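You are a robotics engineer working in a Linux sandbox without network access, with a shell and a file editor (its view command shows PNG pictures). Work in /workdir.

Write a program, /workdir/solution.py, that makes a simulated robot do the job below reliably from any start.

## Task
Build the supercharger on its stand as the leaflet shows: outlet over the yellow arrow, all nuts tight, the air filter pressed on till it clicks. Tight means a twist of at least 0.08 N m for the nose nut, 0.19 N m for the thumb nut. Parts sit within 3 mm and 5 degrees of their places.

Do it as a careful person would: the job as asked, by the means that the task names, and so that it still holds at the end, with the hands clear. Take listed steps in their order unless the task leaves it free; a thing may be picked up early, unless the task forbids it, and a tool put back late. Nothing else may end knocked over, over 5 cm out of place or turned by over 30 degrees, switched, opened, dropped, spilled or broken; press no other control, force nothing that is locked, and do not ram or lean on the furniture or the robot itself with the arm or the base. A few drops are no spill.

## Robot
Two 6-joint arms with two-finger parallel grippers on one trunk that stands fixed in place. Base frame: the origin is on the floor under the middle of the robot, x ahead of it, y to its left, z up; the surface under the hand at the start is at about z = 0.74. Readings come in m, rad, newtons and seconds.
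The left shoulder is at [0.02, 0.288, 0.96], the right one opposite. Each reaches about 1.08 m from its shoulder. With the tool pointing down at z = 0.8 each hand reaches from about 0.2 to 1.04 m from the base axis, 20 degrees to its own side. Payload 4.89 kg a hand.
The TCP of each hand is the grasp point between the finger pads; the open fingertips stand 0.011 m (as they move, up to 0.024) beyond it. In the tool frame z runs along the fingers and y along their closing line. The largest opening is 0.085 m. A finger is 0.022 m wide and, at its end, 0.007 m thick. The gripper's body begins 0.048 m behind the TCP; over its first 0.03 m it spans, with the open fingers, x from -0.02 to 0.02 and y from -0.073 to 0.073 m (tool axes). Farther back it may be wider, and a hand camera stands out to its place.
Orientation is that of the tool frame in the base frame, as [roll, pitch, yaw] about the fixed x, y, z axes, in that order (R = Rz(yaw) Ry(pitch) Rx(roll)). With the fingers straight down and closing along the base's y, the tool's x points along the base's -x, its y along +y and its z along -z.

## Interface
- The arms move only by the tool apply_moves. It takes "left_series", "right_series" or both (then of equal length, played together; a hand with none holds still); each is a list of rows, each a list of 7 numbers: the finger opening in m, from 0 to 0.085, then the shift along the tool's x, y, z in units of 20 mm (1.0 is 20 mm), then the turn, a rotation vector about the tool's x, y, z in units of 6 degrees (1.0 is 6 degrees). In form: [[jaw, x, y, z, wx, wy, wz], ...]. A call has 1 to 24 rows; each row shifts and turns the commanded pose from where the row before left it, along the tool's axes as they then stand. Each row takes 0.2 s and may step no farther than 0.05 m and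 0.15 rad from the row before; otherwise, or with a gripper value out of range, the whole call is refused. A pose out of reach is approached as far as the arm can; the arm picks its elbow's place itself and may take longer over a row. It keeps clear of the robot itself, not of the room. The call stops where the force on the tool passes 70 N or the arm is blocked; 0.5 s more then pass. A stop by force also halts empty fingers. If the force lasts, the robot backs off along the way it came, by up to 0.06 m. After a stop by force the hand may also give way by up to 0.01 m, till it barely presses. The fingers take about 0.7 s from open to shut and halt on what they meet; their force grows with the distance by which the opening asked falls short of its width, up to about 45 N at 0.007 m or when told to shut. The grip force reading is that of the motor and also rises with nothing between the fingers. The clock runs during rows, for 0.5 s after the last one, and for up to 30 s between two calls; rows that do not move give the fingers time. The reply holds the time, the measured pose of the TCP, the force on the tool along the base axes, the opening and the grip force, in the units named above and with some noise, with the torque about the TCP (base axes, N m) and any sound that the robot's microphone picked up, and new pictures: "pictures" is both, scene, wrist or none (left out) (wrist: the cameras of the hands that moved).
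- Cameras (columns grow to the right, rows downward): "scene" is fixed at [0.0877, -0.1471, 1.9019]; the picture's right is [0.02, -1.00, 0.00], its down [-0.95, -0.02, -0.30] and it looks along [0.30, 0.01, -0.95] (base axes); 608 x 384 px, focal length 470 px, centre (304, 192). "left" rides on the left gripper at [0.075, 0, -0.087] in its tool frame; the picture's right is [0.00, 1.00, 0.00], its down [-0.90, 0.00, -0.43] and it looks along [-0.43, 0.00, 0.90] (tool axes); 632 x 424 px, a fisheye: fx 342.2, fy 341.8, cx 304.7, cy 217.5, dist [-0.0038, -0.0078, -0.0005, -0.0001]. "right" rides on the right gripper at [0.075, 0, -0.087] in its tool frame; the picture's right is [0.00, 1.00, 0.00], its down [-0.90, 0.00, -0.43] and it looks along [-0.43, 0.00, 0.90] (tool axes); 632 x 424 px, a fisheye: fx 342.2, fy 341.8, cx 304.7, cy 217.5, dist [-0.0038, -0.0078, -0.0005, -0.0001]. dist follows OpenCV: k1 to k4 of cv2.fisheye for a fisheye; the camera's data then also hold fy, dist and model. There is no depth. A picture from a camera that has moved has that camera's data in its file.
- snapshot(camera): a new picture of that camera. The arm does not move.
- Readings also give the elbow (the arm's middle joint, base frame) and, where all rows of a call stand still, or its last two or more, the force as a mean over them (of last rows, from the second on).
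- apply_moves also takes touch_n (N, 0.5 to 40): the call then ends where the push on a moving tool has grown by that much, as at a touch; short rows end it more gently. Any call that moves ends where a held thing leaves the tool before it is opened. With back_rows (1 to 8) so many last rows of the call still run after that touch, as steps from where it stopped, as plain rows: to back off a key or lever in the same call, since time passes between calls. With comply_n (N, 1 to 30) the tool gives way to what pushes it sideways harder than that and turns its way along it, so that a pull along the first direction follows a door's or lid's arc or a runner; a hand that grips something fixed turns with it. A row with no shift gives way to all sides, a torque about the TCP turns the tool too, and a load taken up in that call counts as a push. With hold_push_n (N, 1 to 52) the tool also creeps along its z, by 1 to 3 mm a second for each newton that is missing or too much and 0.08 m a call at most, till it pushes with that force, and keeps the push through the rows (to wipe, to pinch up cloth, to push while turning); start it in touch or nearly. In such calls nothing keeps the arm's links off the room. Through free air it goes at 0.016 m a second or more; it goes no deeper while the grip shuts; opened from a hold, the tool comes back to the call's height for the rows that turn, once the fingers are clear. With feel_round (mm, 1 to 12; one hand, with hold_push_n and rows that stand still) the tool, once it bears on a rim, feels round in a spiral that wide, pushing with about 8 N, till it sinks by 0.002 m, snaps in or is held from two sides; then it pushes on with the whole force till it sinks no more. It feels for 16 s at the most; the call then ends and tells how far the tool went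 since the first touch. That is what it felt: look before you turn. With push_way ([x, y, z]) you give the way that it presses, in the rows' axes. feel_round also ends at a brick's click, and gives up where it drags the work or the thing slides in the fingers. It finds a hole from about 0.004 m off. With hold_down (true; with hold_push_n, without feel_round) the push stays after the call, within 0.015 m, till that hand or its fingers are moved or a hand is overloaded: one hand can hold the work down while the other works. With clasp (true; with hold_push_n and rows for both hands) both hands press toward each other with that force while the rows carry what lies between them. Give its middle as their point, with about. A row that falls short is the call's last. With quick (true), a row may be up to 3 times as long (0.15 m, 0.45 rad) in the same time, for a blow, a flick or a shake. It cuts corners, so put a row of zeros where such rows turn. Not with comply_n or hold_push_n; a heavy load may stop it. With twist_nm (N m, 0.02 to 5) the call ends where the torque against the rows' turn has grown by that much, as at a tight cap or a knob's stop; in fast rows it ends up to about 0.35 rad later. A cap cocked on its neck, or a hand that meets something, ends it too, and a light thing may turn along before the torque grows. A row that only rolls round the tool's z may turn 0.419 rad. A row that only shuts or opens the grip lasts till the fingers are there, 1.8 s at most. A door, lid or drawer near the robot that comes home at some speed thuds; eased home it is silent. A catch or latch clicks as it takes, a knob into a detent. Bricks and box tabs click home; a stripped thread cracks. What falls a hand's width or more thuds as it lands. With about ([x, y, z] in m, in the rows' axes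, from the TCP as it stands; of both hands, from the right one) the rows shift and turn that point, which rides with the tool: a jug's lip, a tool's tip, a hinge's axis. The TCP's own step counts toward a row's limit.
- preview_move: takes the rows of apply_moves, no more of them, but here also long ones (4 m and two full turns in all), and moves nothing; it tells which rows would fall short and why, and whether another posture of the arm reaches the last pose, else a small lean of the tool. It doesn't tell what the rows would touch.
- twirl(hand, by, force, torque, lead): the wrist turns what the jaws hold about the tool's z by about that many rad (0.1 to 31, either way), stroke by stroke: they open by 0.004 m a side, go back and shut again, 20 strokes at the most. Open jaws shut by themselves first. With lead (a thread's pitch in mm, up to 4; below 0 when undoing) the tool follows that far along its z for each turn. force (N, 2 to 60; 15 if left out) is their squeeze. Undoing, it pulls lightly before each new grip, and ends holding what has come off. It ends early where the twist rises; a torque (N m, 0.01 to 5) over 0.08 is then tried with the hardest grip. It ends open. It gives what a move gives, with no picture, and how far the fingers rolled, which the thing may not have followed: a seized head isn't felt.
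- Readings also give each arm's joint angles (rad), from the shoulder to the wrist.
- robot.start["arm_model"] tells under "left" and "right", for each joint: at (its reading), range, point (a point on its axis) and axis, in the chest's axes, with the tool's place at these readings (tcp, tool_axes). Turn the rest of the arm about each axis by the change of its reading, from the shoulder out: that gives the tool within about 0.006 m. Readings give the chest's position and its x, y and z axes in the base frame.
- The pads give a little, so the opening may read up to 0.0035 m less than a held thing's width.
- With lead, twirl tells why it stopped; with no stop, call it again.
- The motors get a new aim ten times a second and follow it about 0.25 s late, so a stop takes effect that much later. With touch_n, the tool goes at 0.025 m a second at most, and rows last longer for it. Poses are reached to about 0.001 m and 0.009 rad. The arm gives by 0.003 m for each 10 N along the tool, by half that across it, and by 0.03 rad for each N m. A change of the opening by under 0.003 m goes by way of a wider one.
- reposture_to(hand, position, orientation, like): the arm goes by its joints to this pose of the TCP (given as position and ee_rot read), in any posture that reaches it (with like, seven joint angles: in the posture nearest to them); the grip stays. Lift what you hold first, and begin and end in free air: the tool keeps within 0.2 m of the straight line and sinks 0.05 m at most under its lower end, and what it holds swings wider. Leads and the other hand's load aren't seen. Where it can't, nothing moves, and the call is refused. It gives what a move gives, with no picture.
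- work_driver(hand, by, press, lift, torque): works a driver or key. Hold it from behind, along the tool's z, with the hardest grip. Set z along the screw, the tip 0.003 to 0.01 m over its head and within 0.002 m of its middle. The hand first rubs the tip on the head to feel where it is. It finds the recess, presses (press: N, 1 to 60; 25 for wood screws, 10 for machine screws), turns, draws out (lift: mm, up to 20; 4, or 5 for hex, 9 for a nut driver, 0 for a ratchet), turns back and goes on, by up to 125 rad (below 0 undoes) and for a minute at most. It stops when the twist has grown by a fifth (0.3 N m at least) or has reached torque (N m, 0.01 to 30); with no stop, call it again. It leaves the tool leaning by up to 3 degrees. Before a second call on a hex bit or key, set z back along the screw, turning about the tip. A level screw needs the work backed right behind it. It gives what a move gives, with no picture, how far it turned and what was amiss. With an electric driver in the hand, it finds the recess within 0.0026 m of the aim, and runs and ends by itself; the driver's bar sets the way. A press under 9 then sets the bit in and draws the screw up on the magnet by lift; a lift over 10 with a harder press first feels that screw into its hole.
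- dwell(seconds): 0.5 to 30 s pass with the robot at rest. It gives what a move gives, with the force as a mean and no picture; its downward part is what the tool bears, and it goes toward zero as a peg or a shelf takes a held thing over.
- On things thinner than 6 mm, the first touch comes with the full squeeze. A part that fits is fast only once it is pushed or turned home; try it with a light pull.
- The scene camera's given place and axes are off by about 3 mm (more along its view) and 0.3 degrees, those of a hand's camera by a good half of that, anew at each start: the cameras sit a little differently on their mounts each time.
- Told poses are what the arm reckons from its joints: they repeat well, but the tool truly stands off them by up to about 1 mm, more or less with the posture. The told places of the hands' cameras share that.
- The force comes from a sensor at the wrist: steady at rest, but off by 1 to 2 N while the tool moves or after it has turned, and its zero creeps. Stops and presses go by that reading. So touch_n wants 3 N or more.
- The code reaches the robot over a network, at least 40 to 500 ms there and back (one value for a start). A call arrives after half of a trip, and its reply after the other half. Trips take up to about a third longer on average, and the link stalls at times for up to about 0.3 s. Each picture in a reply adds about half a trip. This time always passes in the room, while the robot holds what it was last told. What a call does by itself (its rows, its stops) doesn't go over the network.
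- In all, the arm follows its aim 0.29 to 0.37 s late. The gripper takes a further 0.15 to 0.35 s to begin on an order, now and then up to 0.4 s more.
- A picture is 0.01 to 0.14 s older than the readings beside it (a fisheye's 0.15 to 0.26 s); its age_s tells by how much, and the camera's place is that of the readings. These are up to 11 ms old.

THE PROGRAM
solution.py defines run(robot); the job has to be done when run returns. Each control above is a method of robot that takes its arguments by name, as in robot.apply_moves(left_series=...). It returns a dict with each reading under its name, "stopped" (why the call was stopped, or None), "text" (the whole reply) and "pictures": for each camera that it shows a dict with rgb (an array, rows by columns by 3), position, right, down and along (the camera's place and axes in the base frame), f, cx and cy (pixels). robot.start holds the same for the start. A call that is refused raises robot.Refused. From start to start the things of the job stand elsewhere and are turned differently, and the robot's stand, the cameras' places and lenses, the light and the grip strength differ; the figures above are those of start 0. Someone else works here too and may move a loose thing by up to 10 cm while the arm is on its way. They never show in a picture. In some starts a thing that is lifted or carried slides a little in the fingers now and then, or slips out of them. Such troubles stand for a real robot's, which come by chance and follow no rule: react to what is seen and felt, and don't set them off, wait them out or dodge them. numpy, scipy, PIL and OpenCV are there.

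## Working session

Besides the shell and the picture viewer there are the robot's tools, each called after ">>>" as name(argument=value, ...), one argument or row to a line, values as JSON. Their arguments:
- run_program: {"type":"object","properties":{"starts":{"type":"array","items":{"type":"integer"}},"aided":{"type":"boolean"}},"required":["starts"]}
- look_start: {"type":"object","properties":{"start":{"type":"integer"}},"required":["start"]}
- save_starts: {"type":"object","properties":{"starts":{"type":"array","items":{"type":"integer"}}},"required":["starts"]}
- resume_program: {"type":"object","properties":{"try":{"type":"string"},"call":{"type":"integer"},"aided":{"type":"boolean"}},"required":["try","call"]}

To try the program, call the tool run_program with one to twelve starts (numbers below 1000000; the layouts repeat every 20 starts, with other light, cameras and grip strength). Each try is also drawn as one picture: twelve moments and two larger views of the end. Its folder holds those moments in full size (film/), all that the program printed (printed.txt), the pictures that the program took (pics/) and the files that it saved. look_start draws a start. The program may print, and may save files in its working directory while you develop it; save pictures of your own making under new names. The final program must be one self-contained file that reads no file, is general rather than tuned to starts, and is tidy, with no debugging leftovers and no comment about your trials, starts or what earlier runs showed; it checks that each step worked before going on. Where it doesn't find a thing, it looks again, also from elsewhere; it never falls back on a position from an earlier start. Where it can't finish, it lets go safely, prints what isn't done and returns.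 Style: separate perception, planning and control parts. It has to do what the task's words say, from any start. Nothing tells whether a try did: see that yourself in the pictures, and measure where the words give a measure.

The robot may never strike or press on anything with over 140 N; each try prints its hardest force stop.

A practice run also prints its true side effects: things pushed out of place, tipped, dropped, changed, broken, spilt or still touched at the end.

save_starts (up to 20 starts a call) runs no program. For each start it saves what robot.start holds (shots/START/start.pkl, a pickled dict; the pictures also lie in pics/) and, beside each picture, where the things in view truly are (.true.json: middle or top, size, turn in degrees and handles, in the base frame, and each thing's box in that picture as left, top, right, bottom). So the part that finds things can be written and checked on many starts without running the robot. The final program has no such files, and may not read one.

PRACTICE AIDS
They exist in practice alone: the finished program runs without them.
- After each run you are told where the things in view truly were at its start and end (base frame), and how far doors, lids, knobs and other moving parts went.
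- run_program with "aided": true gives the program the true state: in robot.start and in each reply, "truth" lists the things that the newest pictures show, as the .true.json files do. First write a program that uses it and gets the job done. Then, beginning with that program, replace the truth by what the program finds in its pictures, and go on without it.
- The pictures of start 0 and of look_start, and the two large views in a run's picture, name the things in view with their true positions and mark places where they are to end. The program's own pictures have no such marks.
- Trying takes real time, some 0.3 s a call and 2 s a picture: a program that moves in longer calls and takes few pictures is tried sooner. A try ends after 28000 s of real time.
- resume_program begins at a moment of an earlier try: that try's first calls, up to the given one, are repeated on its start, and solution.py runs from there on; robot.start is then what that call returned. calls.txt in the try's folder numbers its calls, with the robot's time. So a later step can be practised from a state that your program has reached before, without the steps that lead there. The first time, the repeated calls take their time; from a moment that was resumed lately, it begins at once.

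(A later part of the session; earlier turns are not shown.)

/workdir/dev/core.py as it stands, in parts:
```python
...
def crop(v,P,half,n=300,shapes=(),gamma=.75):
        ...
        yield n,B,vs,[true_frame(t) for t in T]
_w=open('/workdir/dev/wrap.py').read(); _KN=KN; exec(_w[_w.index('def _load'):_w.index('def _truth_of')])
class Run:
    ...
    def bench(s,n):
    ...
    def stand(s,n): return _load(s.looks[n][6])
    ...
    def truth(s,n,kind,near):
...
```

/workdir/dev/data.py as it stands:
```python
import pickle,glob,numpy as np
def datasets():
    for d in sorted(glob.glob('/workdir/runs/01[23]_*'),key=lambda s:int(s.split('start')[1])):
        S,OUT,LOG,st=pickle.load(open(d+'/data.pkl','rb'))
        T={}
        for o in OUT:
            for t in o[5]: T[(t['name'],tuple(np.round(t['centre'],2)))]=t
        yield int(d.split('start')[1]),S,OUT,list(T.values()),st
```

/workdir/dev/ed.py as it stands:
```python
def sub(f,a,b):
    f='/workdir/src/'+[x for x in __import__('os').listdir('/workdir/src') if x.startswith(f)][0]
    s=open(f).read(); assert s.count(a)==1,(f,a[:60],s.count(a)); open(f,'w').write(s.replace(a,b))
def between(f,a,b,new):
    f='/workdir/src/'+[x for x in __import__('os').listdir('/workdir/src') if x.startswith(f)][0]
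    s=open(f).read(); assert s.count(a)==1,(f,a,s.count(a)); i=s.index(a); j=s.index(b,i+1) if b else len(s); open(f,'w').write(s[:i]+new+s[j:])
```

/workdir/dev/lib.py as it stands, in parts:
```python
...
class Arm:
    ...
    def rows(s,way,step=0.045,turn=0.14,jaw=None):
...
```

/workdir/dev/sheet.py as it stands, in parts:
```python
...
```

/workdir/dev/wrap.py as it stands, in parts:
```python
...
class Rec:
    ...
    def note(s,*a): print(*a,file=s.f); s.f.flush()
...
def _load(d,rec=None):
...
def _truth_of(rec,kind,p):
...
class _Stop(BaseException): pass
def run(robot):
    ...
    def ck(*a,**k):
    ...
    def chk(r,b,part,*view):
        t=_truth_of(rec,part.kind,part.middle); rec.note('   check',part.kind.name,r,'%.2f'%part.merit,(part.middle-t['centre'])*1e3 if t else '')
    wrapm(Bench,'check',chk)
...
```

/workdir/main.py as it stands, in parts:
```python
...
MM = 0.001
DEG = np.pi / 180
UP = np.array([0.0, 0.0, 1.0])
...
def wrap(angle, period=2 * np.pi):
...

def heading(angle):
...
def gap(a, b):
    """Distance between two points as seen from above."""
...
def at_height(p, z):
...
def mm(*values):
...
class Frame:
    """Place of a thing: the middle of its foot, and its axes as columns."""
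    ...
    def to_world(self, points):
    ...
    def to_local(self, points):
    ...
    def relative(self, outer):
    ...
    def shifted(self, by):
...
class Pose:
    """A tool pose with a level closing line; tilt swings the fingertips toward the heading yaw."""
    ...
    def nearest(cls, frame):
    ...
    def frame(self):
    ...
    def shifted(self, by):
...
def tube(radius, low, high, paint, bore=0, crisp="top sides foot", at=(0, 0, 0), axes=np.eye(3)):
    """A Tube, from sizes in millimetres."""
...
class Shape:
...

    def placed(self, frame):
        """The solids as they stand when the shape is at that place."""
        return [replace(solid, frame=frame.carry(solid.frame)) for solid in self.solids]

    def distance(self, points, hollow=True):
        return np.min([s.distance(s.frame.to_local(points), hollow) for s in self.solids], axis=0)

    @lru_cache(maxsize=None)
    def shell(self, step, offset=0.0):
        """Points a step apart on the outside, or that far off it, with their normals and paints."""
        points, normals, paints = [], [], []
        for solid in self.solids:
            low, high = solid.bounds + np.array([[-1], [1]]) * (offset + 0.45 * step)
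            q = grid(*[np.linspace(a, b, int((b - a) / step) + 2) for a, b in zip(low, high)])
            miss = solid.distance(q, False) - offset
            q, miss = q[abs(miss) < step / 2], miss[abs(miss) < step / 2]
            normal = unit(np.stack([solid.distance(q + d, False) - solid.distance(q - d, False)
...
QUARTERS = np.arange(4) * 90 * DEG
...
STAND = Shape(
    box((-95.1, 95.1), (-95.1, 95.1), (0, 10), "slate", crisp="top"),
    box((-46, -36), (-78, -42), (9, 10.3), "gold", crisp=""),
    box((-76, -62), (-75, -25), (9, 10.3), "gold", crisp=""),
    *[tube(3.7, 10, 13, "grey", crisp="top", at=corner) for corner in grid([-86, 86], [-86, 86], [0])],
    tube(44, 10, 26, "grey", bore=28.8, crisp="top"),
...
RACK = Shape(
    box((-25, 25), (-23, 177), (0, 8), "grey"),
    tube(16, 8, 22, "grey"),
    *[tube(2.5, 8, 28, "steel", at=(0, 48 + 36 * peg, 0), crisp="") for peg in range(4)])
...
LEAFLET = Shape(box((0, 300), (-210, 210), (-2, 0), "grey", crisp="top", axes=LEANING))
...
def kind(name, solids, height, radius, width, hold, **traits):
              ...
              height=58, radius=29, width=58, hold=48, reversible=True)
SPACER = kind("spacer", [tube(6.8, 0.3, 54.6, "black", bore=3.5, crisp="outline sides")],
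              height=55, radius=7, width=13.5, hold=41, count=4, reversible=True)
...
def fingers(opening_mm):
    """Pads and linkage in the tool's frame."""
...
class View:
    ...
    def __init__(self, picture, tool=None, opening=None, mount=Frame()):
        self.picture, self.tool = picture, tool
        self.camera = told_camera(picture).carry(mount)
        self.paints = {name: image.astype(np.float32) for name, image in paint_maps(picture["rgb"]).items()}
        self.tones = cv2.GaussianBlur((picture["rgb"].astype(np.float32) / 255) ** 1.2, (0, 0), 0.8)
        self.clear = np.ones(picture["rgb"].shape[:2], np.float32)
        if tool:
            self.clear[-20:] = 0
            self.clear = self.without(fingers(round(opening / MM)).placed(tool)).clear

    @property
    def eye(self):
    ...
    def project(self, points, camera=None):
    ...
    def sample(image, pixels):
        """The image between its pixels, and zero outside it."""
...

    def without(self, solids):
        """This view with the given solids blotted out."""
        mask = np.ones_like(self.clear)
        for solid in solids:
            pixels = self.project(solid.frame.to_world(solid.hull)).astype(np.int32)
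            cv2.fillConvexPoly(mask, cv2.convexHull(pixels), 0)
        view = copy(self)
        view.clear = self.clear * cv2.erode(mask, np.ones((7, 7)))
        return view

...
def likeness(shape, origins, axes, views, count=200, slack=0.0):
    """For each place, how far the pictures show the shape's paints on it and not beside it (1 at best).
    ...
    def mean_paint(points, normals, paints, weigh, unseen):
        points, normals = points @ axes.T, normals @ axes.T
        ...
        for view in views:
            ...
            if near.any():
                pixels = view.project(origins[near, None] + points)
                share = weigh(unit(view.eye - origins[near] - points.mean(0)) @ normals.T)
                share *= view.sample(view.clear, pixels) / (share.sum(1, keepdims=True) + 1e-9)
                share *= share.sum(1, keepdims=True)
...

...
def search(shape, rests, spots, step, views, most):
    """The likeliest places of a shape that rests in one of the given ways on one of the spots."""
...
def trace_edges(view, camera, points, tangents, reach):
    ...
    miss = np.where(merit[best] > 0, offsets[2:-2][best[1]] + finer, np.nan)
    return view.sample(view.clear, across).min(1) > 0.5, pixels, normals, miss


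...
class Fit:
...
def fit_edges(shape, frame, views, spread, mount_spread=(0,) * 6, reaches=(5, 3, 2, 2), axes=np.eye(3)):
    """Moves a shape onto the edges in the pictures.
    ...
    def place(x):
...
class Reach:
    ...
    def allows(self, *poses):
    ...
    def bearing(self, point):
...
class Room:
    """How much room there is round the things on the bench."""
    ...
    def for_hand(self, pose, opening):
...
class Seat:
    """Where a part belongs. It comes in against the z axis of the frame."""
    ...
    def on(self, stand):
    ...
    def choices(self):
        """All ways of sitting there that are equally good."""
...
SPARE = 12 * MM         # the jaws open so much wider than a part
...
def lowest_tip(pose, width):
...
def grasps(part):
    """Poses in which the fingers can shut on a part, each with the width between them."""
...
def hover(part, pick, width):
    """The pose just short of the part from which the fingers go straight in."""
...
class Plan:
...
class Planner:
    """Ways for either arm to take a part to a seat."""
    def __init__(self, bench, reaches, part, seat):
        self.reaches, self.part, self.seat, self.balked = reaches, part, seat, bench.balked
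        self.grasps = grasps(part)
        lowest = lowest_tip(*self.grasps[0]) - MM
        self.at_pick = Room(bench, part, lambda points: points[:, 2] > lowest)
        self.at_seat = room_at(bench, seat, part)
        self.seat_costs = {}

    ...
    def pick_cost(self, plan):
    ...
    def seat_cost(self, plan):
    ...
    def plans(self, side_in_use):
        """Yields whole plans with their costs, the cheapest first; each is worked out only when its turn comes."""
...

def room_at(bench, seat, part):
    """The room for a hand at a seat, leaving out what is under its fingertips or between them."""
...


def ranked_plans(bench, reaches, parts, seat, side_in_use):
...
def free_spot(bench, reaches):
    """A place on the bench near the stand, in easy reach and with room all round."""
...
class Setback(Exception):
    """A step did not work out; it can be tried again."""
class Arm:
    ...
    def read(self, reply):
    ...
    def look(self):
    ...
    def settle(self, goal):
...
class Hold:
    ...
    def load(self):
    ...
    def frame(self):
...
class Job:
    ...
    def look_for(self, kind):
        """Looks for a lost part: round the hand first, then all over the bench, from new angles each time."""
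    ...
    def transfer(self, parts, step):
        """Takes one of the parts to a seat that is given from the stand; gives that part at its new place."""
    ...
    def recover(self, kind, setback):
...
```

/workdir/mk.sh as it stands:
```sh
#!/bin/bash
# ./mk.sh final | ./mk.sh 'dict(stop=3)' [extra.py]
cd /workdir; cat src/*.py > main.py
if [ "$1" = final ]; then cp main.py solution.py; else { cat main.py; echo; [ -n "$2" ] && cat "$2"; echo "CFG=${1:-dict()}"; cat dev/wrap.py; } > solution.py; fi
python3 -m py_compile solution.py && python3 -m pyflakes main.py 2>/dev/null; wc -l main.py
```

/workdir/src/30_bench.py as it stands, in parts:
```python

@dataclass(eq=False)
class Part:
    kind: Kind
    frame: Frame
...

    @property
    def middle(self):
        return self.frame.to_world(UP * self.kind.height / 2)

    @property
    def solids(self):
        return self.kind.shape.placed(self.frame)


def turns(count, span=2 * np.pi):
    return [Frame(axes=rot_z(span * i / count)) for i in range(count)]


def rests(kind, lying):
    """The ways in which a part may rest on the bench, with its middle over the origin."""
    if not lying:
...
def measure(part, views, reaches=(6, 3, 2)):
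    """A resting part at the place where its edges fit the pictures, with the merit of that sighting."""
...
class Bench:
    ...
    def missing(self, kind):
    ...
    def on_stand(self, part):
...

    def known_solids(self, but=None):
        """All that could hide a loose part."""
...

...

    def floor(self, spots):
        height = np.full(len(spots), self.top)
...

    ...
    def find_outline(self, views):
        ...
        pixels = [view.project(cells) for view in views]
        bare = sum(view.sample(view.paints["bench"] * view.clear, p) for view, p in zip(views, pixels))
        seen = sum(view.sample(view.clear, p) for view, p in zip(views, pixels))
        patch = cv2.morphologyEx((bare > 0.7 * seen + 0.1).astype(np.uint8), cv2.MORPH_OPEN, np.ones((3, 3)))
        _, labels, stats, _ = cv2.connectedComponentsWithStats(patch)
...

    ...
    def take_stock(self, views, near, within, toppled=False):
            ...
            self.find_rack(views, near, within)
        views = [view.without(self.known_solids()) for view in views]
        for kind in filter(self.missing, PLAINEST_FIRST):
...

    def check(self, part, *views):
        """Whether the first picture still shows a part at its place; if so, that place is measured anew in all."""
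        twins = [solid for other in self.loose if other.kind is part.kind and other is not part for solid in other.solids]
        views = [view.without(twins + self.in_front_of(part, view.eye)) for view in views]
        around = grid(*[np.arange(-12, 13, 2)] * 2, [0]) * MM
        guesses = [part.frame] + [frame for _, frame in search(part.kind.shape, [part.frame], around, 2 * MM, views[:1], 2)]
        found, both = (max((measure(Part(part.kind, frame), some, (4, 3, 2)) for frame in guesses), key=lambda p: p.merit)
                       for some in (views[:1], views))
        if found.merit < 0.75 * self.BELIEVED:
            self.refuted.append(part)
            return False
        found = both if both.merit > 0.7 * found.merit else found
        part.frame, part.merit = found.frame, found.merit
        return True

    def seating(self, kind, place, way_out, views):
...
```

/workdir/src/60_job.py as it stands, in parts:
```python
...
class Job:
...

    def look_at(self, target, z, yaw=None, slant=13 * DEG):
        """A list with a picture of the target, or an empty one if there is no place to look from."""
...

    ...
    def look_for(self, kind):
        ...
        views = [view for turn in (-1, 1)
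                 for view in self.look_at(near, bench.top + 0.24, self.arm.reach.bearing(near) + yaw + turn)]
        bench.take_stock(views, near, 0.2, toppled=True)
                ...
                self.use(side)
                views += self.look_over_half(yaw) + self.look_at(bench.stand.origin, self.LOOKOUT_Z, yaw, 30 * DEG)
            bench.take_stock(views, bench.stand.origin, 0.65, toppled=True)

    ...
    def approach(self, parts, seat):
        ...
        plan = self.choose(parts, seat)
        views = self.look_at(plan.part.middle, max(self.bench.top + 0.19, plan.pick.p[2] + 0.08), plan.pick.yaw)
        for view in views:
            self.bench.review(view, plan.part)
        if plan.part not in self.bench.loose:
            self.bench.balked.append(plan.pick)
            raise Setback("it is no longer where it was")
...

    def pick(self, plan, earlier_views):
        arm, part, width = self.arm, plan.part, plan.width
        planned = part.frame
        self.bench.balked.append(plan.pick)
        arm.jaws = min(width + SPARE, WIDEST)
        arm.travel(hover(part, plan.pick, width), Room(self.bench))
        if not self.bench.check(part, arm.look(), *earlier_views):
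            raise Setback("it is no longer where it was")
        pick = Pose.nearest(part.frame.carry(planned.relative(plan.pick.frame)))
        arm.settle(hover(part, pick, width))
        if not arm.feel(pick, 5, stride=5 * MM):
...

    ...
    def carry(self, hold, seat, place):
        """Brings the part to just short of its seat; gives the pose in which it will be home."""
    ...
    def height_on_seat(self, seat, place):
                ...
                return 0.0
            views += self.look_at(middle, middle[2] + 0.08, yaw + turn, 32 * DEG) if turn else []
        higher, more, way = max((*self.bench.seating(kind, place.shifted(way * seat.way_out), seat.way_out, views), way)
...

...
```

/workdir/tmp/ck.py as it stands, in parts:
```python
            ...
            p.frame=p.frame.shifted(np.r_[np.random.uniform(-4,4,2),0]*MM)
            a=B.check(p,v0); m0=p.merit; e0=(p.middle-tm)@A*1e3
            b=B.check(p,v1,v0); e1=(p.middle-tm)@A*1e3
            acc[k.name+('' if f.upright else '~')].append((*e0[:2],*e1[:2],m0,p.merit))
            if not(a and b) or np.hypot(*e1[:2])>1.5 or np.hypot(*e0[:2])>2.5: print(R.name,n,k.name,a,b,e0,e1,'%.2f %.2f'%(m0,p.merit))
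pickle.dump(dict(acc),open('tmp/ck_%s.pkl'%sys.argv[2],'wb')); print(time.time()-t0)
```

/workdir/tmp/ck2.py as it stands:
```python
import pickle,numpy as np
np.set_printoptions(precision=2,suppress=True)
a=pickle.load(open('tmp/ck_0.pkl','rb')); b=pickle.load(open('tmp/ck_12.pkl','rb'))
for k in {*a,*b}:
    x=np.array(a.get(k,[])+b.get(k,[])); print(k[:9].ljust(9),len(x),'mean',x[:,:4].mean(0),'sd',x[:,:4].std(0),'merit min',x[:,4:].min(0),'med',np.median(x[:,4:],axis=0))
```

```bash
cd /workdir && python3 - <<'E'
exec(open('dev/ed.py').read())
sub('20','''        self.clear = np.ones(picture["rgb"].shape[:2], np.float32)
        if tool:
            self.clear[-20:] = 0
            self.clear = self.without(fingers(round(opening / MM)).placed(tool)).clear
''','''        self.sight = np.full(picture["rgb"].shape[:2], 2, np.float32)      # how far down from the eye each pixel sees
        if tool:
            self.sight[-20:] = 0
            self.sight = self.without(fingers(round(opening / MM)).placed(tool)).sight
''')
between('20','    def without(self, solids):','@lru_cache(maxsize=None)\ndef swatches','''    def behind(self, solids, margin=-MM):
        """This view less what the solids may hide, which is whatever they cover that is lower than their tops."""
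        sight = self.sight.copy()
        for hull in sorted((solid.frame.to_world(solid.hull) for solid in solids), key=lambda hull: hull[:, 2].max()):
            outline = cv2.convexHull(self.project(hull).astype(np.int32))
            cv2.fillConvexPoly(sight, outline, max(0, self.eye[2] - hull[:, 2].max() - margin))
        view = copy(self)
        view.sight = np.minimum(self.sight, sight)
        return view

    def without(self, solids):
        """This view with the given solids blotted out."""
        return self.behind(solids, np.inf)

    def frames(self, points):
        """Which points lie within the picture's borders."""
        pixels = self.project(points)
        return ((pixels > 0) & (pixels < self.sight.shape[::-1])).all(-1)

    def sees(self, pixels, heights):
        return self.sample(self.sight, pixels) > self.eye[2] - heights

    def shows(self, point):
        return self.sees(self.project(point[None]), point[2])[0]


''')
sub('20','''        sight = self.sight.copy()
        for hull''','''        sight = np.full_like(self.sight, 2)
        for hull''')
sub('20','view.sight = np.minimum(self.sight, sight)','view.sight = np.minimum(self.sight, cv2.erode(sight, np.ones((7, 7))))')
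sub('20','''                pixels = view.project(origins[near, None] + points)
''','''                placed = origins[near, None] + points
                pixels = view.project(placed)
''')
sub('20','share *= view.sample(view.clear, pixels) / (','share *= view.sees(pixels, placed[..., 2]) / (')
sub('20','return view.sample(view.clear, across).min(1) > 0.5, pixels','return view.sees(across, points[:, 2:]).all(1), pixels')
sub('30','''        bare = sum(view.sample(view.paints["bench"] * view.clear, p) for view, p in zip(views, pixels))
        seen = sum(view.sample(view.clear, p) for view, p in zip(views, pixels))
''','''        bare = sum(view.sample(view.paints["bench"], p) * view.sees(p, self.top) for view, p in zip(views, pixels))
        seen = sum(view.sees(p, self.top) for view, p in zip(views, pixels))
''')
between('30','    def known_solids(self, but=None):','    def floor(self, spots):','''    @property
    def fixtures(self):
        return STAND.placed(self.stand) + (RACK.placed(self.rack) if self.rack else [])

    def known_solids(self, but=None):
        """The leaflet and all the parts that were found."""
        solids = LEAFLET.placed(self.leaflet) if self.leaflet else []
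        return solids + [solid for part in self.loose + self.seated if part is not but for solid in part.solids]

    def in_front_of(self, part, eye):
        """The solids that may hide some of a part from the eye."""
        return [solid for solid in self.fixtures + self.known_solids(but=part)
                if np.hypot(*(solid.frame.to_world(solid.hull) - eye)[:, :2].T).min() < gap(part.middle, eye) + part.kind.radius]

''')
sub('30','views = [view.without(self.known_solids()) for view in views]','views = [view.without(self.known_solids()).behind(self.fixtures) for view in views]')
sub('30','views = [view.without(twins + self.in_front_of(part, view.eye)) for view in views]','views = [view.without(twins).behind(self.in_front_of(part, view.eye)) for view in views]')
sub('30','''        found, both = (max((measure(Part(part.kind, frame), some, (4, 3, 2)) for frame in guesses), key=lambda p: p.merit)
                       for some in (views[:1], views))
''','''        found, both = (max((measure(Part(part.kind, frame), some, (4, 3, 2)) for frame in guesses),
                           key=lambda seen: seen.merit * max(0.55, 1 - gap(seen.middle, part.middle) / (20 * MM)))
                       for some in (views[:1], views))
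''')
E
cat > tmp/d2.py <<'E'
exec(open("dev/core.py").read())
R=Run('023_start11'); rng=np.random.default_rng(0)
for a,b in ((41,45),(67,71),(80,84),(94,98),(107,111)):
    B=R.bench(a); near=np.array([.508,-.047,.75]) if a>50 else np.array([.452,-.162,.75]); f=R.truth(a,SPACER,near); p=min((p for p in B.loose if p.kind is SPACER),key=lambda p:gap(p.middle,near))
    if a<70: print('survey err',(p.frame.origin-f.origin)*1e3)
    for t in range(3):
        p.frame=Frame(at_height(f.origin+np.r_[rng.uniform(-2,2,2),0]*MM,p.frame.origin[2]))
        v0,v1=R.view(a),R.view(b); r=B.check(p,v0); o=[r,(p.frame.origin-f.origin)[:2]*1e3,'%.2f'%p.merit]
        r=B.check(p,v1,v0); print(a,*o,r,(p.frame.origin-f.origin)[:2]*1e3,'%.2f'%p.merit)
E
python3 tmp/d2.py
```

```text
survey err [-1.06  0.23 -0.01]
41 True [-0.25  0.81] 0.64 True [-0.56  0.69] 0.55
41 True [-0.26  0.76] 0.65 True [-0.59  0.7 ] 0.56
41 True [-0.26  0.8 ] 0.64 True [-0.58  0.69] 0.57
survey err [ 2.42  3.35 -0.01]
67 True [ 5.94 -8.42] 0.39 True [-0.16  1.29] 0.92
67 True [ 2.42 -2.56] 0.36 True [-0.14  1.32] 0.92
67 True [ 6.01 -8.45] 0.39 True [-0.17  1.26] 0.92
80 True [-0.91 -0.12] 0.33 True [ 0.71 -1.79] 0.76
80 True [-0.87 -0.08] 0.32 True [ 0.74 -1.83] 0.76
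80 True [-0.73  0.03] 0.28 True [ 0.74 -1.83] 0.76
94 True [ 8.81 -1.75] 0.24 True [-1.41 -0.23] 0.58
94 True [ 8.97 -1.92] 0.24 True [-1.38 -0.22] 0.57
94 True [ 8.95 -2.24] 0.24 True [-1.49 -0.27] 0.59
107 True [-0.23 -0.32] 0.29 True [-0.31  0.03] 0.43
107 True [-0.26 -0.27] 0.30 True [-4.11  1.58] 0.67
107 True [-0.26 -0.26] 0.30 True [-4.09  1.57] 0.70
```

```bash
cd /workdir && cat > tmp/d3.py <<'E'
exec(open("dev/core.py").read())
R=Run('023_start11'); ims=[]
for a in (67,94,80,107):
    B=R.bench(a); near=np.array([.508,-.047,.75]); f=R.truth(a,SPACER,near); p=min((p for p in B.loose if p.kind is SPACER),key=lambda p:gap(p.middle,near))
    p.frame=Frame(at_height(f.origin,p.frame.origin[2])); f=p.frame
    v=R.view(a); v=v.behind(B.in_front_of(p,v.eye))
    fit=fit_edges(SPACER.shape,f,[v],[4*MM,4*MM,0,0,0,0],reaches=(4,3,2))
    print(a,'from truth',(fit.frame.origin-f.origin)*1e3,'sup %.2f'%fit.support,'like %.2f %.2f'%tuple(likeness(SPACER.shape,np.array([f.origin,fit.frame.origin]),f.axes,[v])))
    B.check(p,R.view(a)); g=p.frame; print('   chosen',(g.origin-f.origin)*1e3,'merit %.2f'%p.merit,'like %.2f'%likeness(SPACER.shape,g.origin[None],f.axes,[v])[0])
    w=copy(v); w.picture=dict(v.picture,rgb=np.dstack([v.paints['black']*255]*3).astype(np.uint8))
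    u=copy(v); u.picture=dict(v.picture,rgb=(v.picture['rgb']*(v.sight>1)[...,None]+(v.sight<=1)[...,None]*np.array([60,0,0])+v.picture['rgb']//2*(v.sight<=1)[...,None]).astype(np.uint8))
    c=f.origin+UP*.035
    ims.append(np.vstack([crop(u,c,.025,300,[(SPACER.shape,fit.frame)]),crop(w,c,.025,300,[(SPACER.shape,g)])]))
cv2.imwrite('tmp/a.png',np.hstack(ims))
E
rm -f tmp/a.png; python3 tmp/d3.py
```

```text
67 from truth [-0.77  0.52  0.  ] sup 0.91 like 0.20 0.17
   chosen [ 1.86 -2.07  0.  ] merit 0.38 like 0.47
94 from truth [-0.73 -0.44  0.  ] sup 0.70 like 0.06 0.00
   chosen [11.98  0.19  0.  ] merit 0.30 like 0.46
80 from truth [-0.72  0.05  0.  ] sup 0.89 like 0.27 0.33
   chosen [-0.72  0.05  0.  ] merit 0.29 like 0.33
107 from truth [-0.23 -0.31  0.  ] sup 0.93 like 0.34 0.31
   chosen [-0.23 -0.31  0.  ] merit 0.29 like 0.31
```

View /workdir/tmp/a.png

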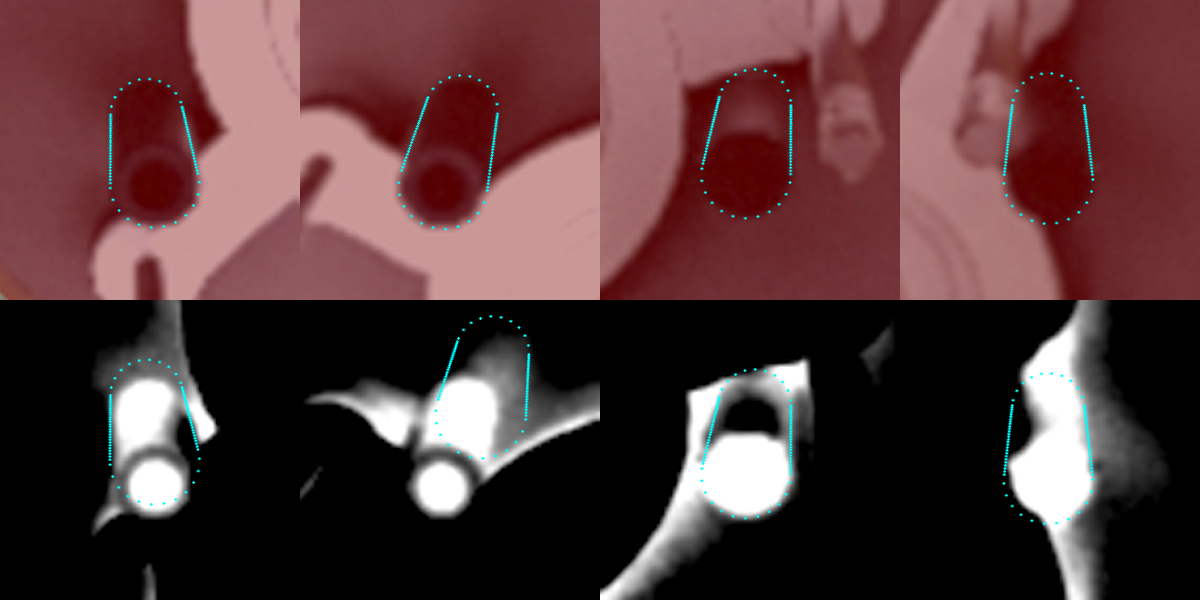

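```bash
cd /workdir && python3 - <<'E'
exec(open('dev/ed.py').read())
sub('10','tube(6.8, 0.3, 54.6, "black", bore=3.5, crisp="outline sides")','tube(6.8, 0.3, 54.6, "black", crisp="outline sides")')
sub('30','''        """Whether the first picture still shows a part at its place; if so, that place is measured anew in all."""''',
 '''        """The part as all the pictures show it, or None if the first one does not show it near its place."""''')
sub('30','''            self.refuted.append(part)
            return False
        found = both if both.merit > 0.7 * found.merit else found
        part.frame, part.merit = found.frame, found.merit
        return True
''','''            self.refuted.append(part)
            return None
        return both if both.merit > 0.7 * found.merit else found
''')
sub('40','''        self.grasps = grasps(part)
        lowest = lowest_tip(*self.grasps[0]) - MM
        self.at_pick = Room(bench, part, lambda points: points[:, 2] > lowest)
        self.at_seat = room_at(bench, seat, part)
''','''        self.grasps = grasps(part)
        self.at_pick, self.at_seat = room_round(bench, part), room_at(bench, seat, part)
''')
sub('40','''def room_at(bench, seat, part):''','''def room_round(bench, part):
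    """The room for a hand that picks a part, leaving out what is under its fingertips."""
    lowest = lowest_tip(*grasps(part)[0]) - MM
    return Room(bench, part, lambda points: points[:, 2] > lowest)


def room_at(bench, seat, part):''')
between('60','''        views = self.look_at(plan.part.middle, max(''','''        for view in views:
            self.bench.review''','''        middle, yaw, slant = plan.part.middle, plan.pick.yaw, STEEP_LOOK
        if plan.part.kind is SPACER and plan.part.frame.upright:
            yaw, slant = yaw + np.copysign(90 * DEG, wrap(self.arm.reach.bearing(middle) - yaw)), SLANT_LOOK
        views = self.look_at(middle, max(self.bench.top + 0.19, plan.pick.p[2] + 0.08), yaw, slant)
''')
sub('60','''        planned = part.frame
        self.bench.balked''','''        self.bench.balked''')
between('60','''        if not self.bench.check(part, arm.look(), *earlier_views):''','''        arm.settle(hover(part, pick, width))''','''        seen = self.bench.check(part, arm.look(), *earlier_views)
        if not seen:
            raise Setback("it is no longer where it was")
        pick, part.frame = Pose.nearest(seen.frame.carry(part.frame.relative(plan.pick.frame))), seen.frame
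        if room_round(self.bench, part).for_hand(pick, arm.jaws) < 2.5 * MM:
            raise Setback("there is too little room for the fingers")
''')
sub('60','def look_at(self, target, z, yaw=None, slant=13 * DEG):','def look_at(self, target, z, yaw=None, slant=STEEP_LOOK):')
sub('60','self.arm.reach.bearing(near) + yaw + turn)]','self.arm.reach.bearing(near) + yaw + turn, SLANT_LOOK)]')
sub('60','self.LOOKOUT_Z, yaw, 30 * DEG)','self.LOOKOUT_Z, yaw, SLANT_LOOK)')
sub('60','yaw + turn, 32 * DEG)','yaw + turn, SLANT_LOOK)')
sub('60','''@dataclass
class Hold:''','''STEEP_LOOK = 13 * DEG       # how far off the upright the camera sees its target
SLANT_LOOK = 30 * DEG


@dataclass
class Hold:''')
s=open('dev/wrap.py').read()
s=s.replace("t=_truth_of(rec,part.kind,part.middle); rec.note('   check',part.kind.name,r,'%.2f'%part.merit,(part.middle-t['centre'])*1e3 if t else '')","q=r or part; t=_truth_of(rec,part.kind,q.middle); rec.note('   check',part.kind.name,bool(r),'%.2f'%q.merit,'moved %.1f'%(gap(q.middle,part.middle)*1e3),(q.middle-t['centre'])*1e3 if t else '')")
open('dev/wrap.py','w').write(s)
s=open('tmp/ck.py').read()
s=s.replace("a=B.check(p,v0); m0=p.merit; e0=(p.middle-tm)@A*1e3","a=B.check(p,v0); m0=(a or p).merit; e0=((a or p).middle-tm)@A*1e3").replace("b=B.check(p,v1,v0); e1","b=B.check(p,v1,v0); p=b or p; e1").replace("k.name,a,b,","k.name,bool(a),bool(b),")
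open('tmp/ck.py','w').write(s)
E
grep -n "merit" src/60_job.py src/30_bench.py | cut -c1-150
(timeout 570 python3 tmp/sv.py 022 > tmp/sv.out 2>&1 &) ; timeout 570 python3 tmp/ck.py 022 0 6 10 3 11 16 2>&1 | cut -c1-200;  timeout 400 python3 tmp/ck.py 022 12 14 15 7 18 19 2>&1 | cut -c1-200; python3 tmp/ck2.py; cut -c1-170 tmp/sv.out
```

```text
src/30_bench.py:7:    merit: float = 1.0     # how well the pictures showed it there
src/30_bench.py:31:    """A resting part at the place where its edges fit the pictures, with the merit of that sighting."""
src/30_bench.py:166:            self.loose += [rotor] if measure(rotor, views, (2,)).merit > self.BELIEVED else []
src/30_bench.py:178:            any(other.kind is kind and gap(other.middle, part.middle) < 0.01 for other in self.refuted), -part.merit))
src/30_bench.py:188:                if self.missing(kind) and measure(part, views, (2,)).merit > self.BELIEVED:
src/30_bench.py:199:                           key=lambda seen: seen.merit * max(0.55, 1 - gap(seen.middle, part.middle) / (20 * MM)))
src/30_bench.py:201:        if found.merit < 0.75 * self.BELIEVED:
src/30_bench.py:204:        return both if both.merit > 0.7 * found.merit else found
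022_start10 230 spacer True True [ 5.93  0.7  -0.  ] [ 3.59 -0.21 -0.  ] 0.31 0.61
022_start10 257 back plate True True [ 0.97  1.56 -0.  ] [ 0.79  1.49 -0.  ] 0.74 0.55
022_start6 111 cooling jacket True True [-1.74  2.01 -0.  ] [ 0.55  0.15 -0.  ] 0.52 0.45
022_start6 472 thumb nut True True [-1.58 -3.21 -0.  ] [ 0.94 -0.46 -0.  ] 0.66 0.71
46.922771692276
022_start12 332 compressor wheel True True [-0.34  0.65 -0.  ] [-3.16 -0.46 -0.  ] 0.83 0.25
022_start14 262 spacer True True [1.15 2.07 0.99] [-2.21  0.05  0.99] 0.94 0.74
022_start14 389 compressor wheel True True [ 0.38 -0.52 -0.01] [ 4.2  -2.64 -0.01] 0.85 0.37
45.32363319396973
bearing   5 mean [-0.6   0.62  0.36 -0.14] sd [0.75 0.52 0.24 0.49] merit min [0.2  0.34] med [0.36 0.34]
outlet co 5 mean [-0.23 -0.03  0.19 -0.22] sd [0.5  0.74 0.2  0.24] merit min [0.7  0.51] med [0.7  0.62]
volute    5 mean [-0.24  0.81 -0.02  0.82] sd [0.23 0.45 0.2  0.42] merit min [0.46 0.45] med [0.51 0.48]
nose nut  5 mean [-0.74 -0.32 -0.04 -0.12] sd [0.83 0.36 0.51 0.29] merit min [0.7  0.62] med [0.72 0.74]
thumb nut 5 mean [-0.17 -0.6   0.68 -0.07] sd [0.72 1.37 0.33 0.25] merit min [0.64 0.59] med [0.68 0.7 ]
stator    11 mean [-0.66  0.15 -0.43  0.12] sd [0.51 0.39 0.46 0.36] merit min [0.29 0.26] med [0.39 0.36]
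back plat 6 mean [0.72 0.77 0.48 0.35] sd [0.27 0.69 0.21 0.65] merit min [0.68 0.5 ] med [0.71 0.68]
spacer    32 mean [0.28 0.15 0.51 0.05] sd [1.14 0.54 0.64 0.46] merit min [0.31 0.27] med [0.85 0.87]
shaft col 5 mean [-0.48  0.01  0.2   0.27] sd [0.91 0.47 0.38 0.29] merit min [0.64 0.56] med [0.73 0.74]
cooling j 10 mean [-0.32  0.31  0.04  0.07] sd [0.83 0.66 0.5  0.3 ] merit min [0.43 0.37] med [0.53 0.49]
rotor     12 mean [-0.03  0.32  0.08  0.09] sd [0.27 0.5  0.42 0.26] merit min [0.37 0.35] med [0.43 0.45]
compresso 5 mean [-0.18 -0.06  0.18 -0.55] sd [0.39 0.71 2.35 1.08] merit min [0.8  0.25] med [0.83 0.63]
spacer~   3 mean [ 0.65  0.96 -0.48  0.27] sd [0.4  0.9  1.22 0.24] merit min [0.66 0.69] med [0.85 0.74]
seal ring 5 mean [-0.41 -0.3   0.32 -0.21] sd [0.63 0.52 0.15 0.4 ] merit min [0.73 0.52] med [0.75 0.67]
022_start0 40s missing [] ['bearing err 2.8'] sp [90, 85, 83, 71] weak [] [ 0.27 -0.74] [0.97 0.56]
022_start10 42s missing [] ['volute err 2.7'] sp [76, 63, 62, 42] weak [] [ 0.37 -0.59] [1.11 0.7 ]
```

```bash
cd /workdir && python3 - <<'E'
exec(open('dev/ed.py').read())
sub('30','''        guesses = [part.frame] + [frame for _, frame in search(part.kind.shape, [part.frame], around, 2 * MM, views[:1], 2)]
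''','''        guesses = [part.frame] + [frame for view in views
                                  for _, frame in search(part.kind.shape, [part.frame], around, 2 * MM, [view], 2)]
''')
sub('30','key=lambda seen: seen.merit * max(0.55, 1 - gap(seen.middle, part.middle) / (20 * MM)))','key=lambda seen: seen.merit * np.interp(gap(seen.middle, part.middle), mm(4, 12), [1, 0.55]))')
E
timeout 570 python3 tmp/ck.py 022 0 6 10 3 11 16 2>&1 | cut -c1-200;  timeout 400 python3 tmp/ck.py 022 12 14 15 7 18 19 2>&1 | cut -c1-200; python3 tmp/ck2.py | grep "compr\|spacer"; sleep 120; cut -c1-170 tmp/sv.out
```

```text
022_start10 230 spacer True True [-2.77 -0.49 -0.  ] [-0.19 -0.6  -0.  ] 0.35 0.50
022_start6 111 cooling jacket True True [-1.74  2.01 -0.  ] [ 0.52  0.16 -0.  ] 0.52 0.45
022_start6 472 thumb nut True True [-1.59 -3.16 -0.  ] [ 0.93 -0.49 -0.  ] 0.70 0.71
64.29329466819763
022_start14 262 spacer True True [1.15 2.07 0.99] [-2.17  0.02  0.99] 0.94 0.75
022_start18 203 spacer True True [0.86 6.4  0.01] [0.74 0.3  0.01] 0.24 0.27
53.09607172012329
spacer    32 mean [0.05 0.32 0.43 0.05] sd [0.73 1.22 0.34 0.48] merit min [0.24 0.27] med [0.85 0.87]
compresso 5 mean [-0.17 -0.05  0.07  0.06] sd [0.39 0.72 0.27 0.3 ] merit min [0.8  0.64] med [0.83 0.77]
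spacer~   3 mean [ 0.65  0.98 -0.49  0.26] sd [0.4  0.88 1.19 0.25] merit min [0.66 0.69] med [0.85 0.75]
022_start0 40s missing [] ['bearing err 2.8'] sp [90, 85, 83, 71] weak [] [ 0.27 -0.74] [0.97 0.56]
022_start10 42s missing [] ['volute err 2.7'] sp [76, 63, 62, 42] weak [] [ 0.37 -0.59] [1.11 0.7 ]
022_start11 42s missing [] [] sp [75, 75, 60, 60] weak [] [ 0.24 -0.73] [0.96 0.53]
022_start12 42s missing [] [] sp [83, 82, 79, 78] weak [] [ 0.39 -0.58] [1.11 0.68]
022_start14 38s missing [] ['back plate err 2.6', 'shaft collar err 2.8'] sp [74, 70, 61, 59] weak [('nose nut', 32), ('stator', 32), ('bearing', 29)] [ 0.33 -0.58] [1.06
022_start15 30s missing [] [] sp [73, 67, 64, 63] weak [] [ 0.33 -0.69] [1.03 0.59]
022_start16 36s missing [] ['back plate err 2.7'] sp [82, 77, 73, 58] weak [] [ 0.21 -0.76] [0.98 0.56]
022_start18 36s missing [] ['back plate err 2.6', 'volute err 2.6'] sp [68, 67, 66, 58] weak [] [ 0.28 -0.53] [0.99 0.73]
```

```bash
cd /workdir && ./mk.sh 'dict(stop=1)'
```

```text
1815 main.py
```

>>> run_program(
  starts=[11],
  aided=true,
)

```text
start 11: the program ran to its end; ended at 222 s after 105 calls; force stops 0; side effects: none; picture: runs/024_start11/film.png
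truly, at the start (base frame, m): rotor middle [0.575, 0.065, 0.822], turned -90.0 degrees; stator middle [0.497, 0.045, 0.765], turned -124.0 degrees; cooling jacket middle [0.388, 0.059, 0.769], turned 178.0 degrees; long spacer middle [0.55, 0.294, 0.767], turned 136.0 degrees; long spacer middle [0.342, 0.129, 0.767], turned 128.0 degrees; long spacer middle [0.452, -0.162, 0.777], turned -144.0 degrees; long spacer middle [0.508, -0.047, 0.777], turned -158.0 degrees; back plate middle [0.405, 0.264, 0.749], turned 71.0 degrees; sealed bearing middle [0.318, 0.078, 0.746], turned -140.0 degrees; seal ring middle [0.336, -0.058, 0.748], turned -81.0 degrees; shaft collar middle [0.381, -0.136, 0.745], turned -161.0 degrees; compressor wheel middle [0.314, -0.139, 0.753], turned 89.0 degrees; volute middle [0.534, -0.432, 0.775], turned -80.0 degrees; outlet coupler middle [0.34, -0.26, 0.763], turned 90.0 degrees; nose nut middle [0.253, -0.181, 0.75], turned -179.0 degrees; thumb nut middle [0.624, -0.101, 0.748], turned 117.0 degrees
truly, at the end (base frame, m): rotor middle [0.49, -0.1, 0.814], turned -93.0 degrees; stator middle [0.497, 0.045, 0.765], turned -124.0 degrees; cooling jacket middle [0.388, 0.059, 0.769], turned 178.0 degrees; long spacer middle [0.55, 0.294, 0.767], turned 136.0 degrees; long spacer middle [0.342, 0.129, 0.767], turned 128.0 degrees; long spacer middle [0.68, 0.091, 0.767], turned -99.0 degrees; long spacer middle [0.508, -0.047, 0.777], turned -158.0 degrees; back plate middle [0.405, 0.264, 0.749], turned 71.0 degrees; sealed bearing middle [0.318, 0.078, 0.746], turned -140.0 degrees; seal ring middle [0.336, -0.058, 0.748], turned -81.0 degrees; shaft collar middle [0.381, -0.136, 0.745], turned -161.0 degrees; compressor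 wheel middle [0.314, -0.139, 0.753], turned 89.0 degrees; volute middle [0.534, -0.432, 0.775], turned -80.0 degrees; outlet coupler middle [0.34, -0.26, 0.763], turned 90.0 degrees; nose nut middle [0.253, -0.181, 0.75], turned -179.0 degrees; thumb nut middle [0.624, -0.101, 0.748], turned 117.0 degrees
60 spacer: there is no way to take it to its place
62 spacer: there is no way to take it to its place
64 spacer: there is no way to take it to its place
66 spacer: there is no way to take it to its place
68 spacer: there is no way to take it to its place
70 spacer: there is no way to take it to its place
```

```bash
cd /workdir && cat > tmp/d4.py <<'E'
exec(open("dev/core.py").read())
R=Run('024_start11'); n=max(m for m in R.looks if m<60); B=R.bench(n); j=_load(pickle.load(open(R.d+'/ck00.pkl','rb'))[1]); reaches={s:a.reach for s,a in j.arms.items()}
p=[p for p in B.loose if B.on_stand(p)][0]; print(B.stand.to_local(p.middle)*1e3,p.merit)
room=room_round(B,p); rows=[]
for pick,w in grasps(p):
    rows.append((min(room.for_hand(q,w+SPARE) for q in (pick,hover(p,pick,w)))*1e3,pick.yaw/DEG,pick.tilt/DEG,[s[0] for s in reaches if reaches[s].allows(pick,pick.shifted(.1*UP))]))
for r in sorted(rows,key=lambda r:-r[0])[:10]: print('%.1f yaw %.0f tilt %.0f'%r[:3],r[3])
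print(free_spot(B,reaches))
E
python3 tmp/d4.py
```

```text
[17.62 53.62 37.5 ] 0.6034156183106607
10.3 yaw 330 tilt -8 ['r', 'l']
10.1 yaw 300 tilt -8 ['r', 'l']
9.8 yaw 315 tilt -8 ['r', 'l']
7.7 yaw 165 tilt 16 ['r']
7.7 yaw 345 tilt -16 ['r', 'l']
7.5 yaw 105 tilt 16 ['r', 'l']
7.5 yaw 285 tilt -16 ['r', 'l']
6.3 yaw 300 tilt -16 ['r', 'l']
6.3 yaw 135 tilt -45 ['r']
6.2 yaw 330 tilt -16 ['r', 'l']
[0.68 0.09 0.74]
```

```bash
cd /workdir && cat >> tmp/d4.py <<'E'
B.loose.append(Part(SPACER,Frame(np.array([.68,.09,.74]))))
s=free_spot(B,reaches); print(s, Room(B).tree.query(s+.02*UP)[0])
aside=Seat(SPACER,Frame(s),0.0); P=Planner(B,reaches,p,aside)
print([(round(c,2),pl.side) for c,pl in islice(P.plans('right'),3)])
pick,w=[g for g in grasps(p) if abs(g[0].yaw/DEG-330)<1 and abs(g[0].tilt/DEG+8)<1][0]
for side in reaches:
    pl=Plan(side,p,pick,w); print(side,P.pick_cost(pl),[round(P.seat_cost(replace(pl,place=c)),1) for c in aside.choices[::4]])
E
python3 tmp/d4.py | tail -4; sed -n '/== done 0/,$p' runs/024_start11/trace.txt | sed -n 28,40p | cut -c1-200
```

```text
[0.76 0.01 0.74] 0.08146321301028078
[]
right 0.4498670084274438 [inf, inf, inf, inf, inf, inf, inf, inf, inf, inf, inf, inf]
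left 0.4498670084274438 [inf, inf, inf, inf, inf, inf, inf, inf, inf, inf, inf, inf]
54 t108 move<go<travel r n2 p[678.6  90.5 825.8] F[ 0.6 -0.9  0.3] T[120  90 -40] o13.6
55 t108 look<check_grip<carry
   seen_grip spacer at [-0.3 -0.1 66. ] d [ 0.2  0.2 -0. ] rot 0.2 sup 1.00 true-seen [-0.2 -0.4 -0.2] tilt 1
56 t109 move<go<settle r n1 p[678.7  90.4 811.1] F[ 0.1 -0.5  0.4] T[ 80  30 -40] o13.6
57 t111 move<feel<slide_on r n5 p[678.9  90.5 805.6] F[-0.5 -1.   3.8] T[20 70  0] o13.6
   slid spacer short -0.4 end 0.0
58 t113 set_jaws<let_go<transfer r n1 p[678.9  90.5 805.6] F[0.1 0.  0.1] T[ 0 10  0] o25.6
59 t115 move<let_go<transfer r n2 p[678.6  90.6 832.6] F[ 0.1  0.2 -1. ] T[-30  20 -20] o25.6
60 t115 look<height_on_seat<confirm
   seating spacer 1.00 +1.0
   PRINT spacer: there is no way to take it to its place
61 t118 set_jaws<let_go<recover r n1 p[678.3  90.7 832.6] F[ 0.2  0.2 -0.8] T[-30  30 -20] o25.6
62 t120 move<let_go<recover r n2 p[678.2  90.6 862.6] F[-0.1 -0.1 -1.1] T[ 10 -10 -20] o25.6
```

```bash
cd /workdir && python3 - <<'E'
exec(open('dev/ed.py').read())
between('40','def free_spot(bench, reaches):','def turning_arc','''def spare_seat(bench, reaches, parts):
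    """A Seat on the bench, near the stand and with room all round, to which one of the parts can be taken."""
    spots = bench.spots(0.02, bench.stand.origin, 0.35)
    inside = np.all([bench.outline.find_simplex((spots + 0.1 * heading(a))[:, :2]) >= 0 for a in QUARTERS], axis=0)
    tree = Room(bench).tree
    room = np.minimum(tree.query(spots + 0.02 * UP)[0], tree.query(spots + 0.15 * UP)[0] - 0.03)
    merit = np.minimum(room, 0.08) - 0.1 * np.linalg.norm(spots - bench.stand.origin, axis=1) - ~inside
    for _ in range(8):
        aside = Seat(parts[0].kind, Frame(spots[merit.argmax()]), 0.0)
        if any(ranked_plans(bench, reaches, parts, aside, None)):
            break
        merit[np.linalg.norm(spots - aside.frame.origin, axis=1) < 0.07] -= 1
    return aside


''')
between('60','''            kinds = [part.kind for part in bench.loose if bench.on_stand(part)]''','''    def do_step''','''            parts = [part for part in bench.loose if bench.on_stand(part)]
            if not parts:
                return
            kind = parts[0].kind
            parts = [part for part in parts if part.kind is kind]
            try:
                bench.loose.append(self.transfer(parts, spare_seat(bench, self.reaches, parts).on(bench.stand.inverse)))
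            except (Setback, self.robot.Refused) as setback:
                self.recover(kind, setback)
                if bench.missing(kind):
                    self.look_for(kind)

''')
E
cat > tmp/d4.py <<'E'
exec(open("dev/core.py").read())
for nm in ('024_start11','023_start3','022_start15'):
    R=Run(nm); j=_load(pickle.load(open(R.d+'/ck00.pkl','rb'))[1]); B=j.bench; B.__dict__.setdefault('refuted',[]); B.__dict__.setdefault('balked',[]); reaches={s:a.reach for s,a in j.arms.items()}
    while True:
        ps=[p for p in B.loose if B.on_stand(p)]
        if not ps: break
        t=time.time(); s=spare_seat(B,reaches,ps); pl=next(ranked_plans(B,reaches,ps,s,'right'),None)
        print(nm,pl and (pl.part.kind.name,B.stand.to_local(pl.part.middle)*1e3,pl.side,round(pl.pick.tilt/DEG)),s.frame.origin,'%.1fs'%(time.time()-t))
        if not pl: break
        pl.part.frame=pl.place
E
python3 tmp/d4.py; ./mk.sh 'dict()'
```

```text
024_start11 ('spacer', array([-38.28, -61.54,  37.5 ]), 'right', 0) [0.68 0.11 0.74] 3.0s
024_start11 ('spacer', array([17.62, 53.62, 37.5 ]), 'right', -8) [0.46 0.15 0.74] 1.2s
023_start3 ('spacer', array([32.02, 39.93, 37.5 ]), 'right', 0) [0.51 0.07 0.74] 3.7s
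023_start3 ('spacer', array([-47.38, -16.88,  37.5 ]), 'right', -8) [ 0.67 -0.35  0.74] 1.2s
022_start15 ('spacer', array([-30.75,  51.96,  37.5 ]), 'right', 0) [ 0.56 -0.3   0.74] 1.8s
022_start15 ('spacer', array([ 20.84, -78.82,  37.5 ]), 'right', -16) [ 0.72 -0.28  0.74] 1.1s
1818 main.py
```

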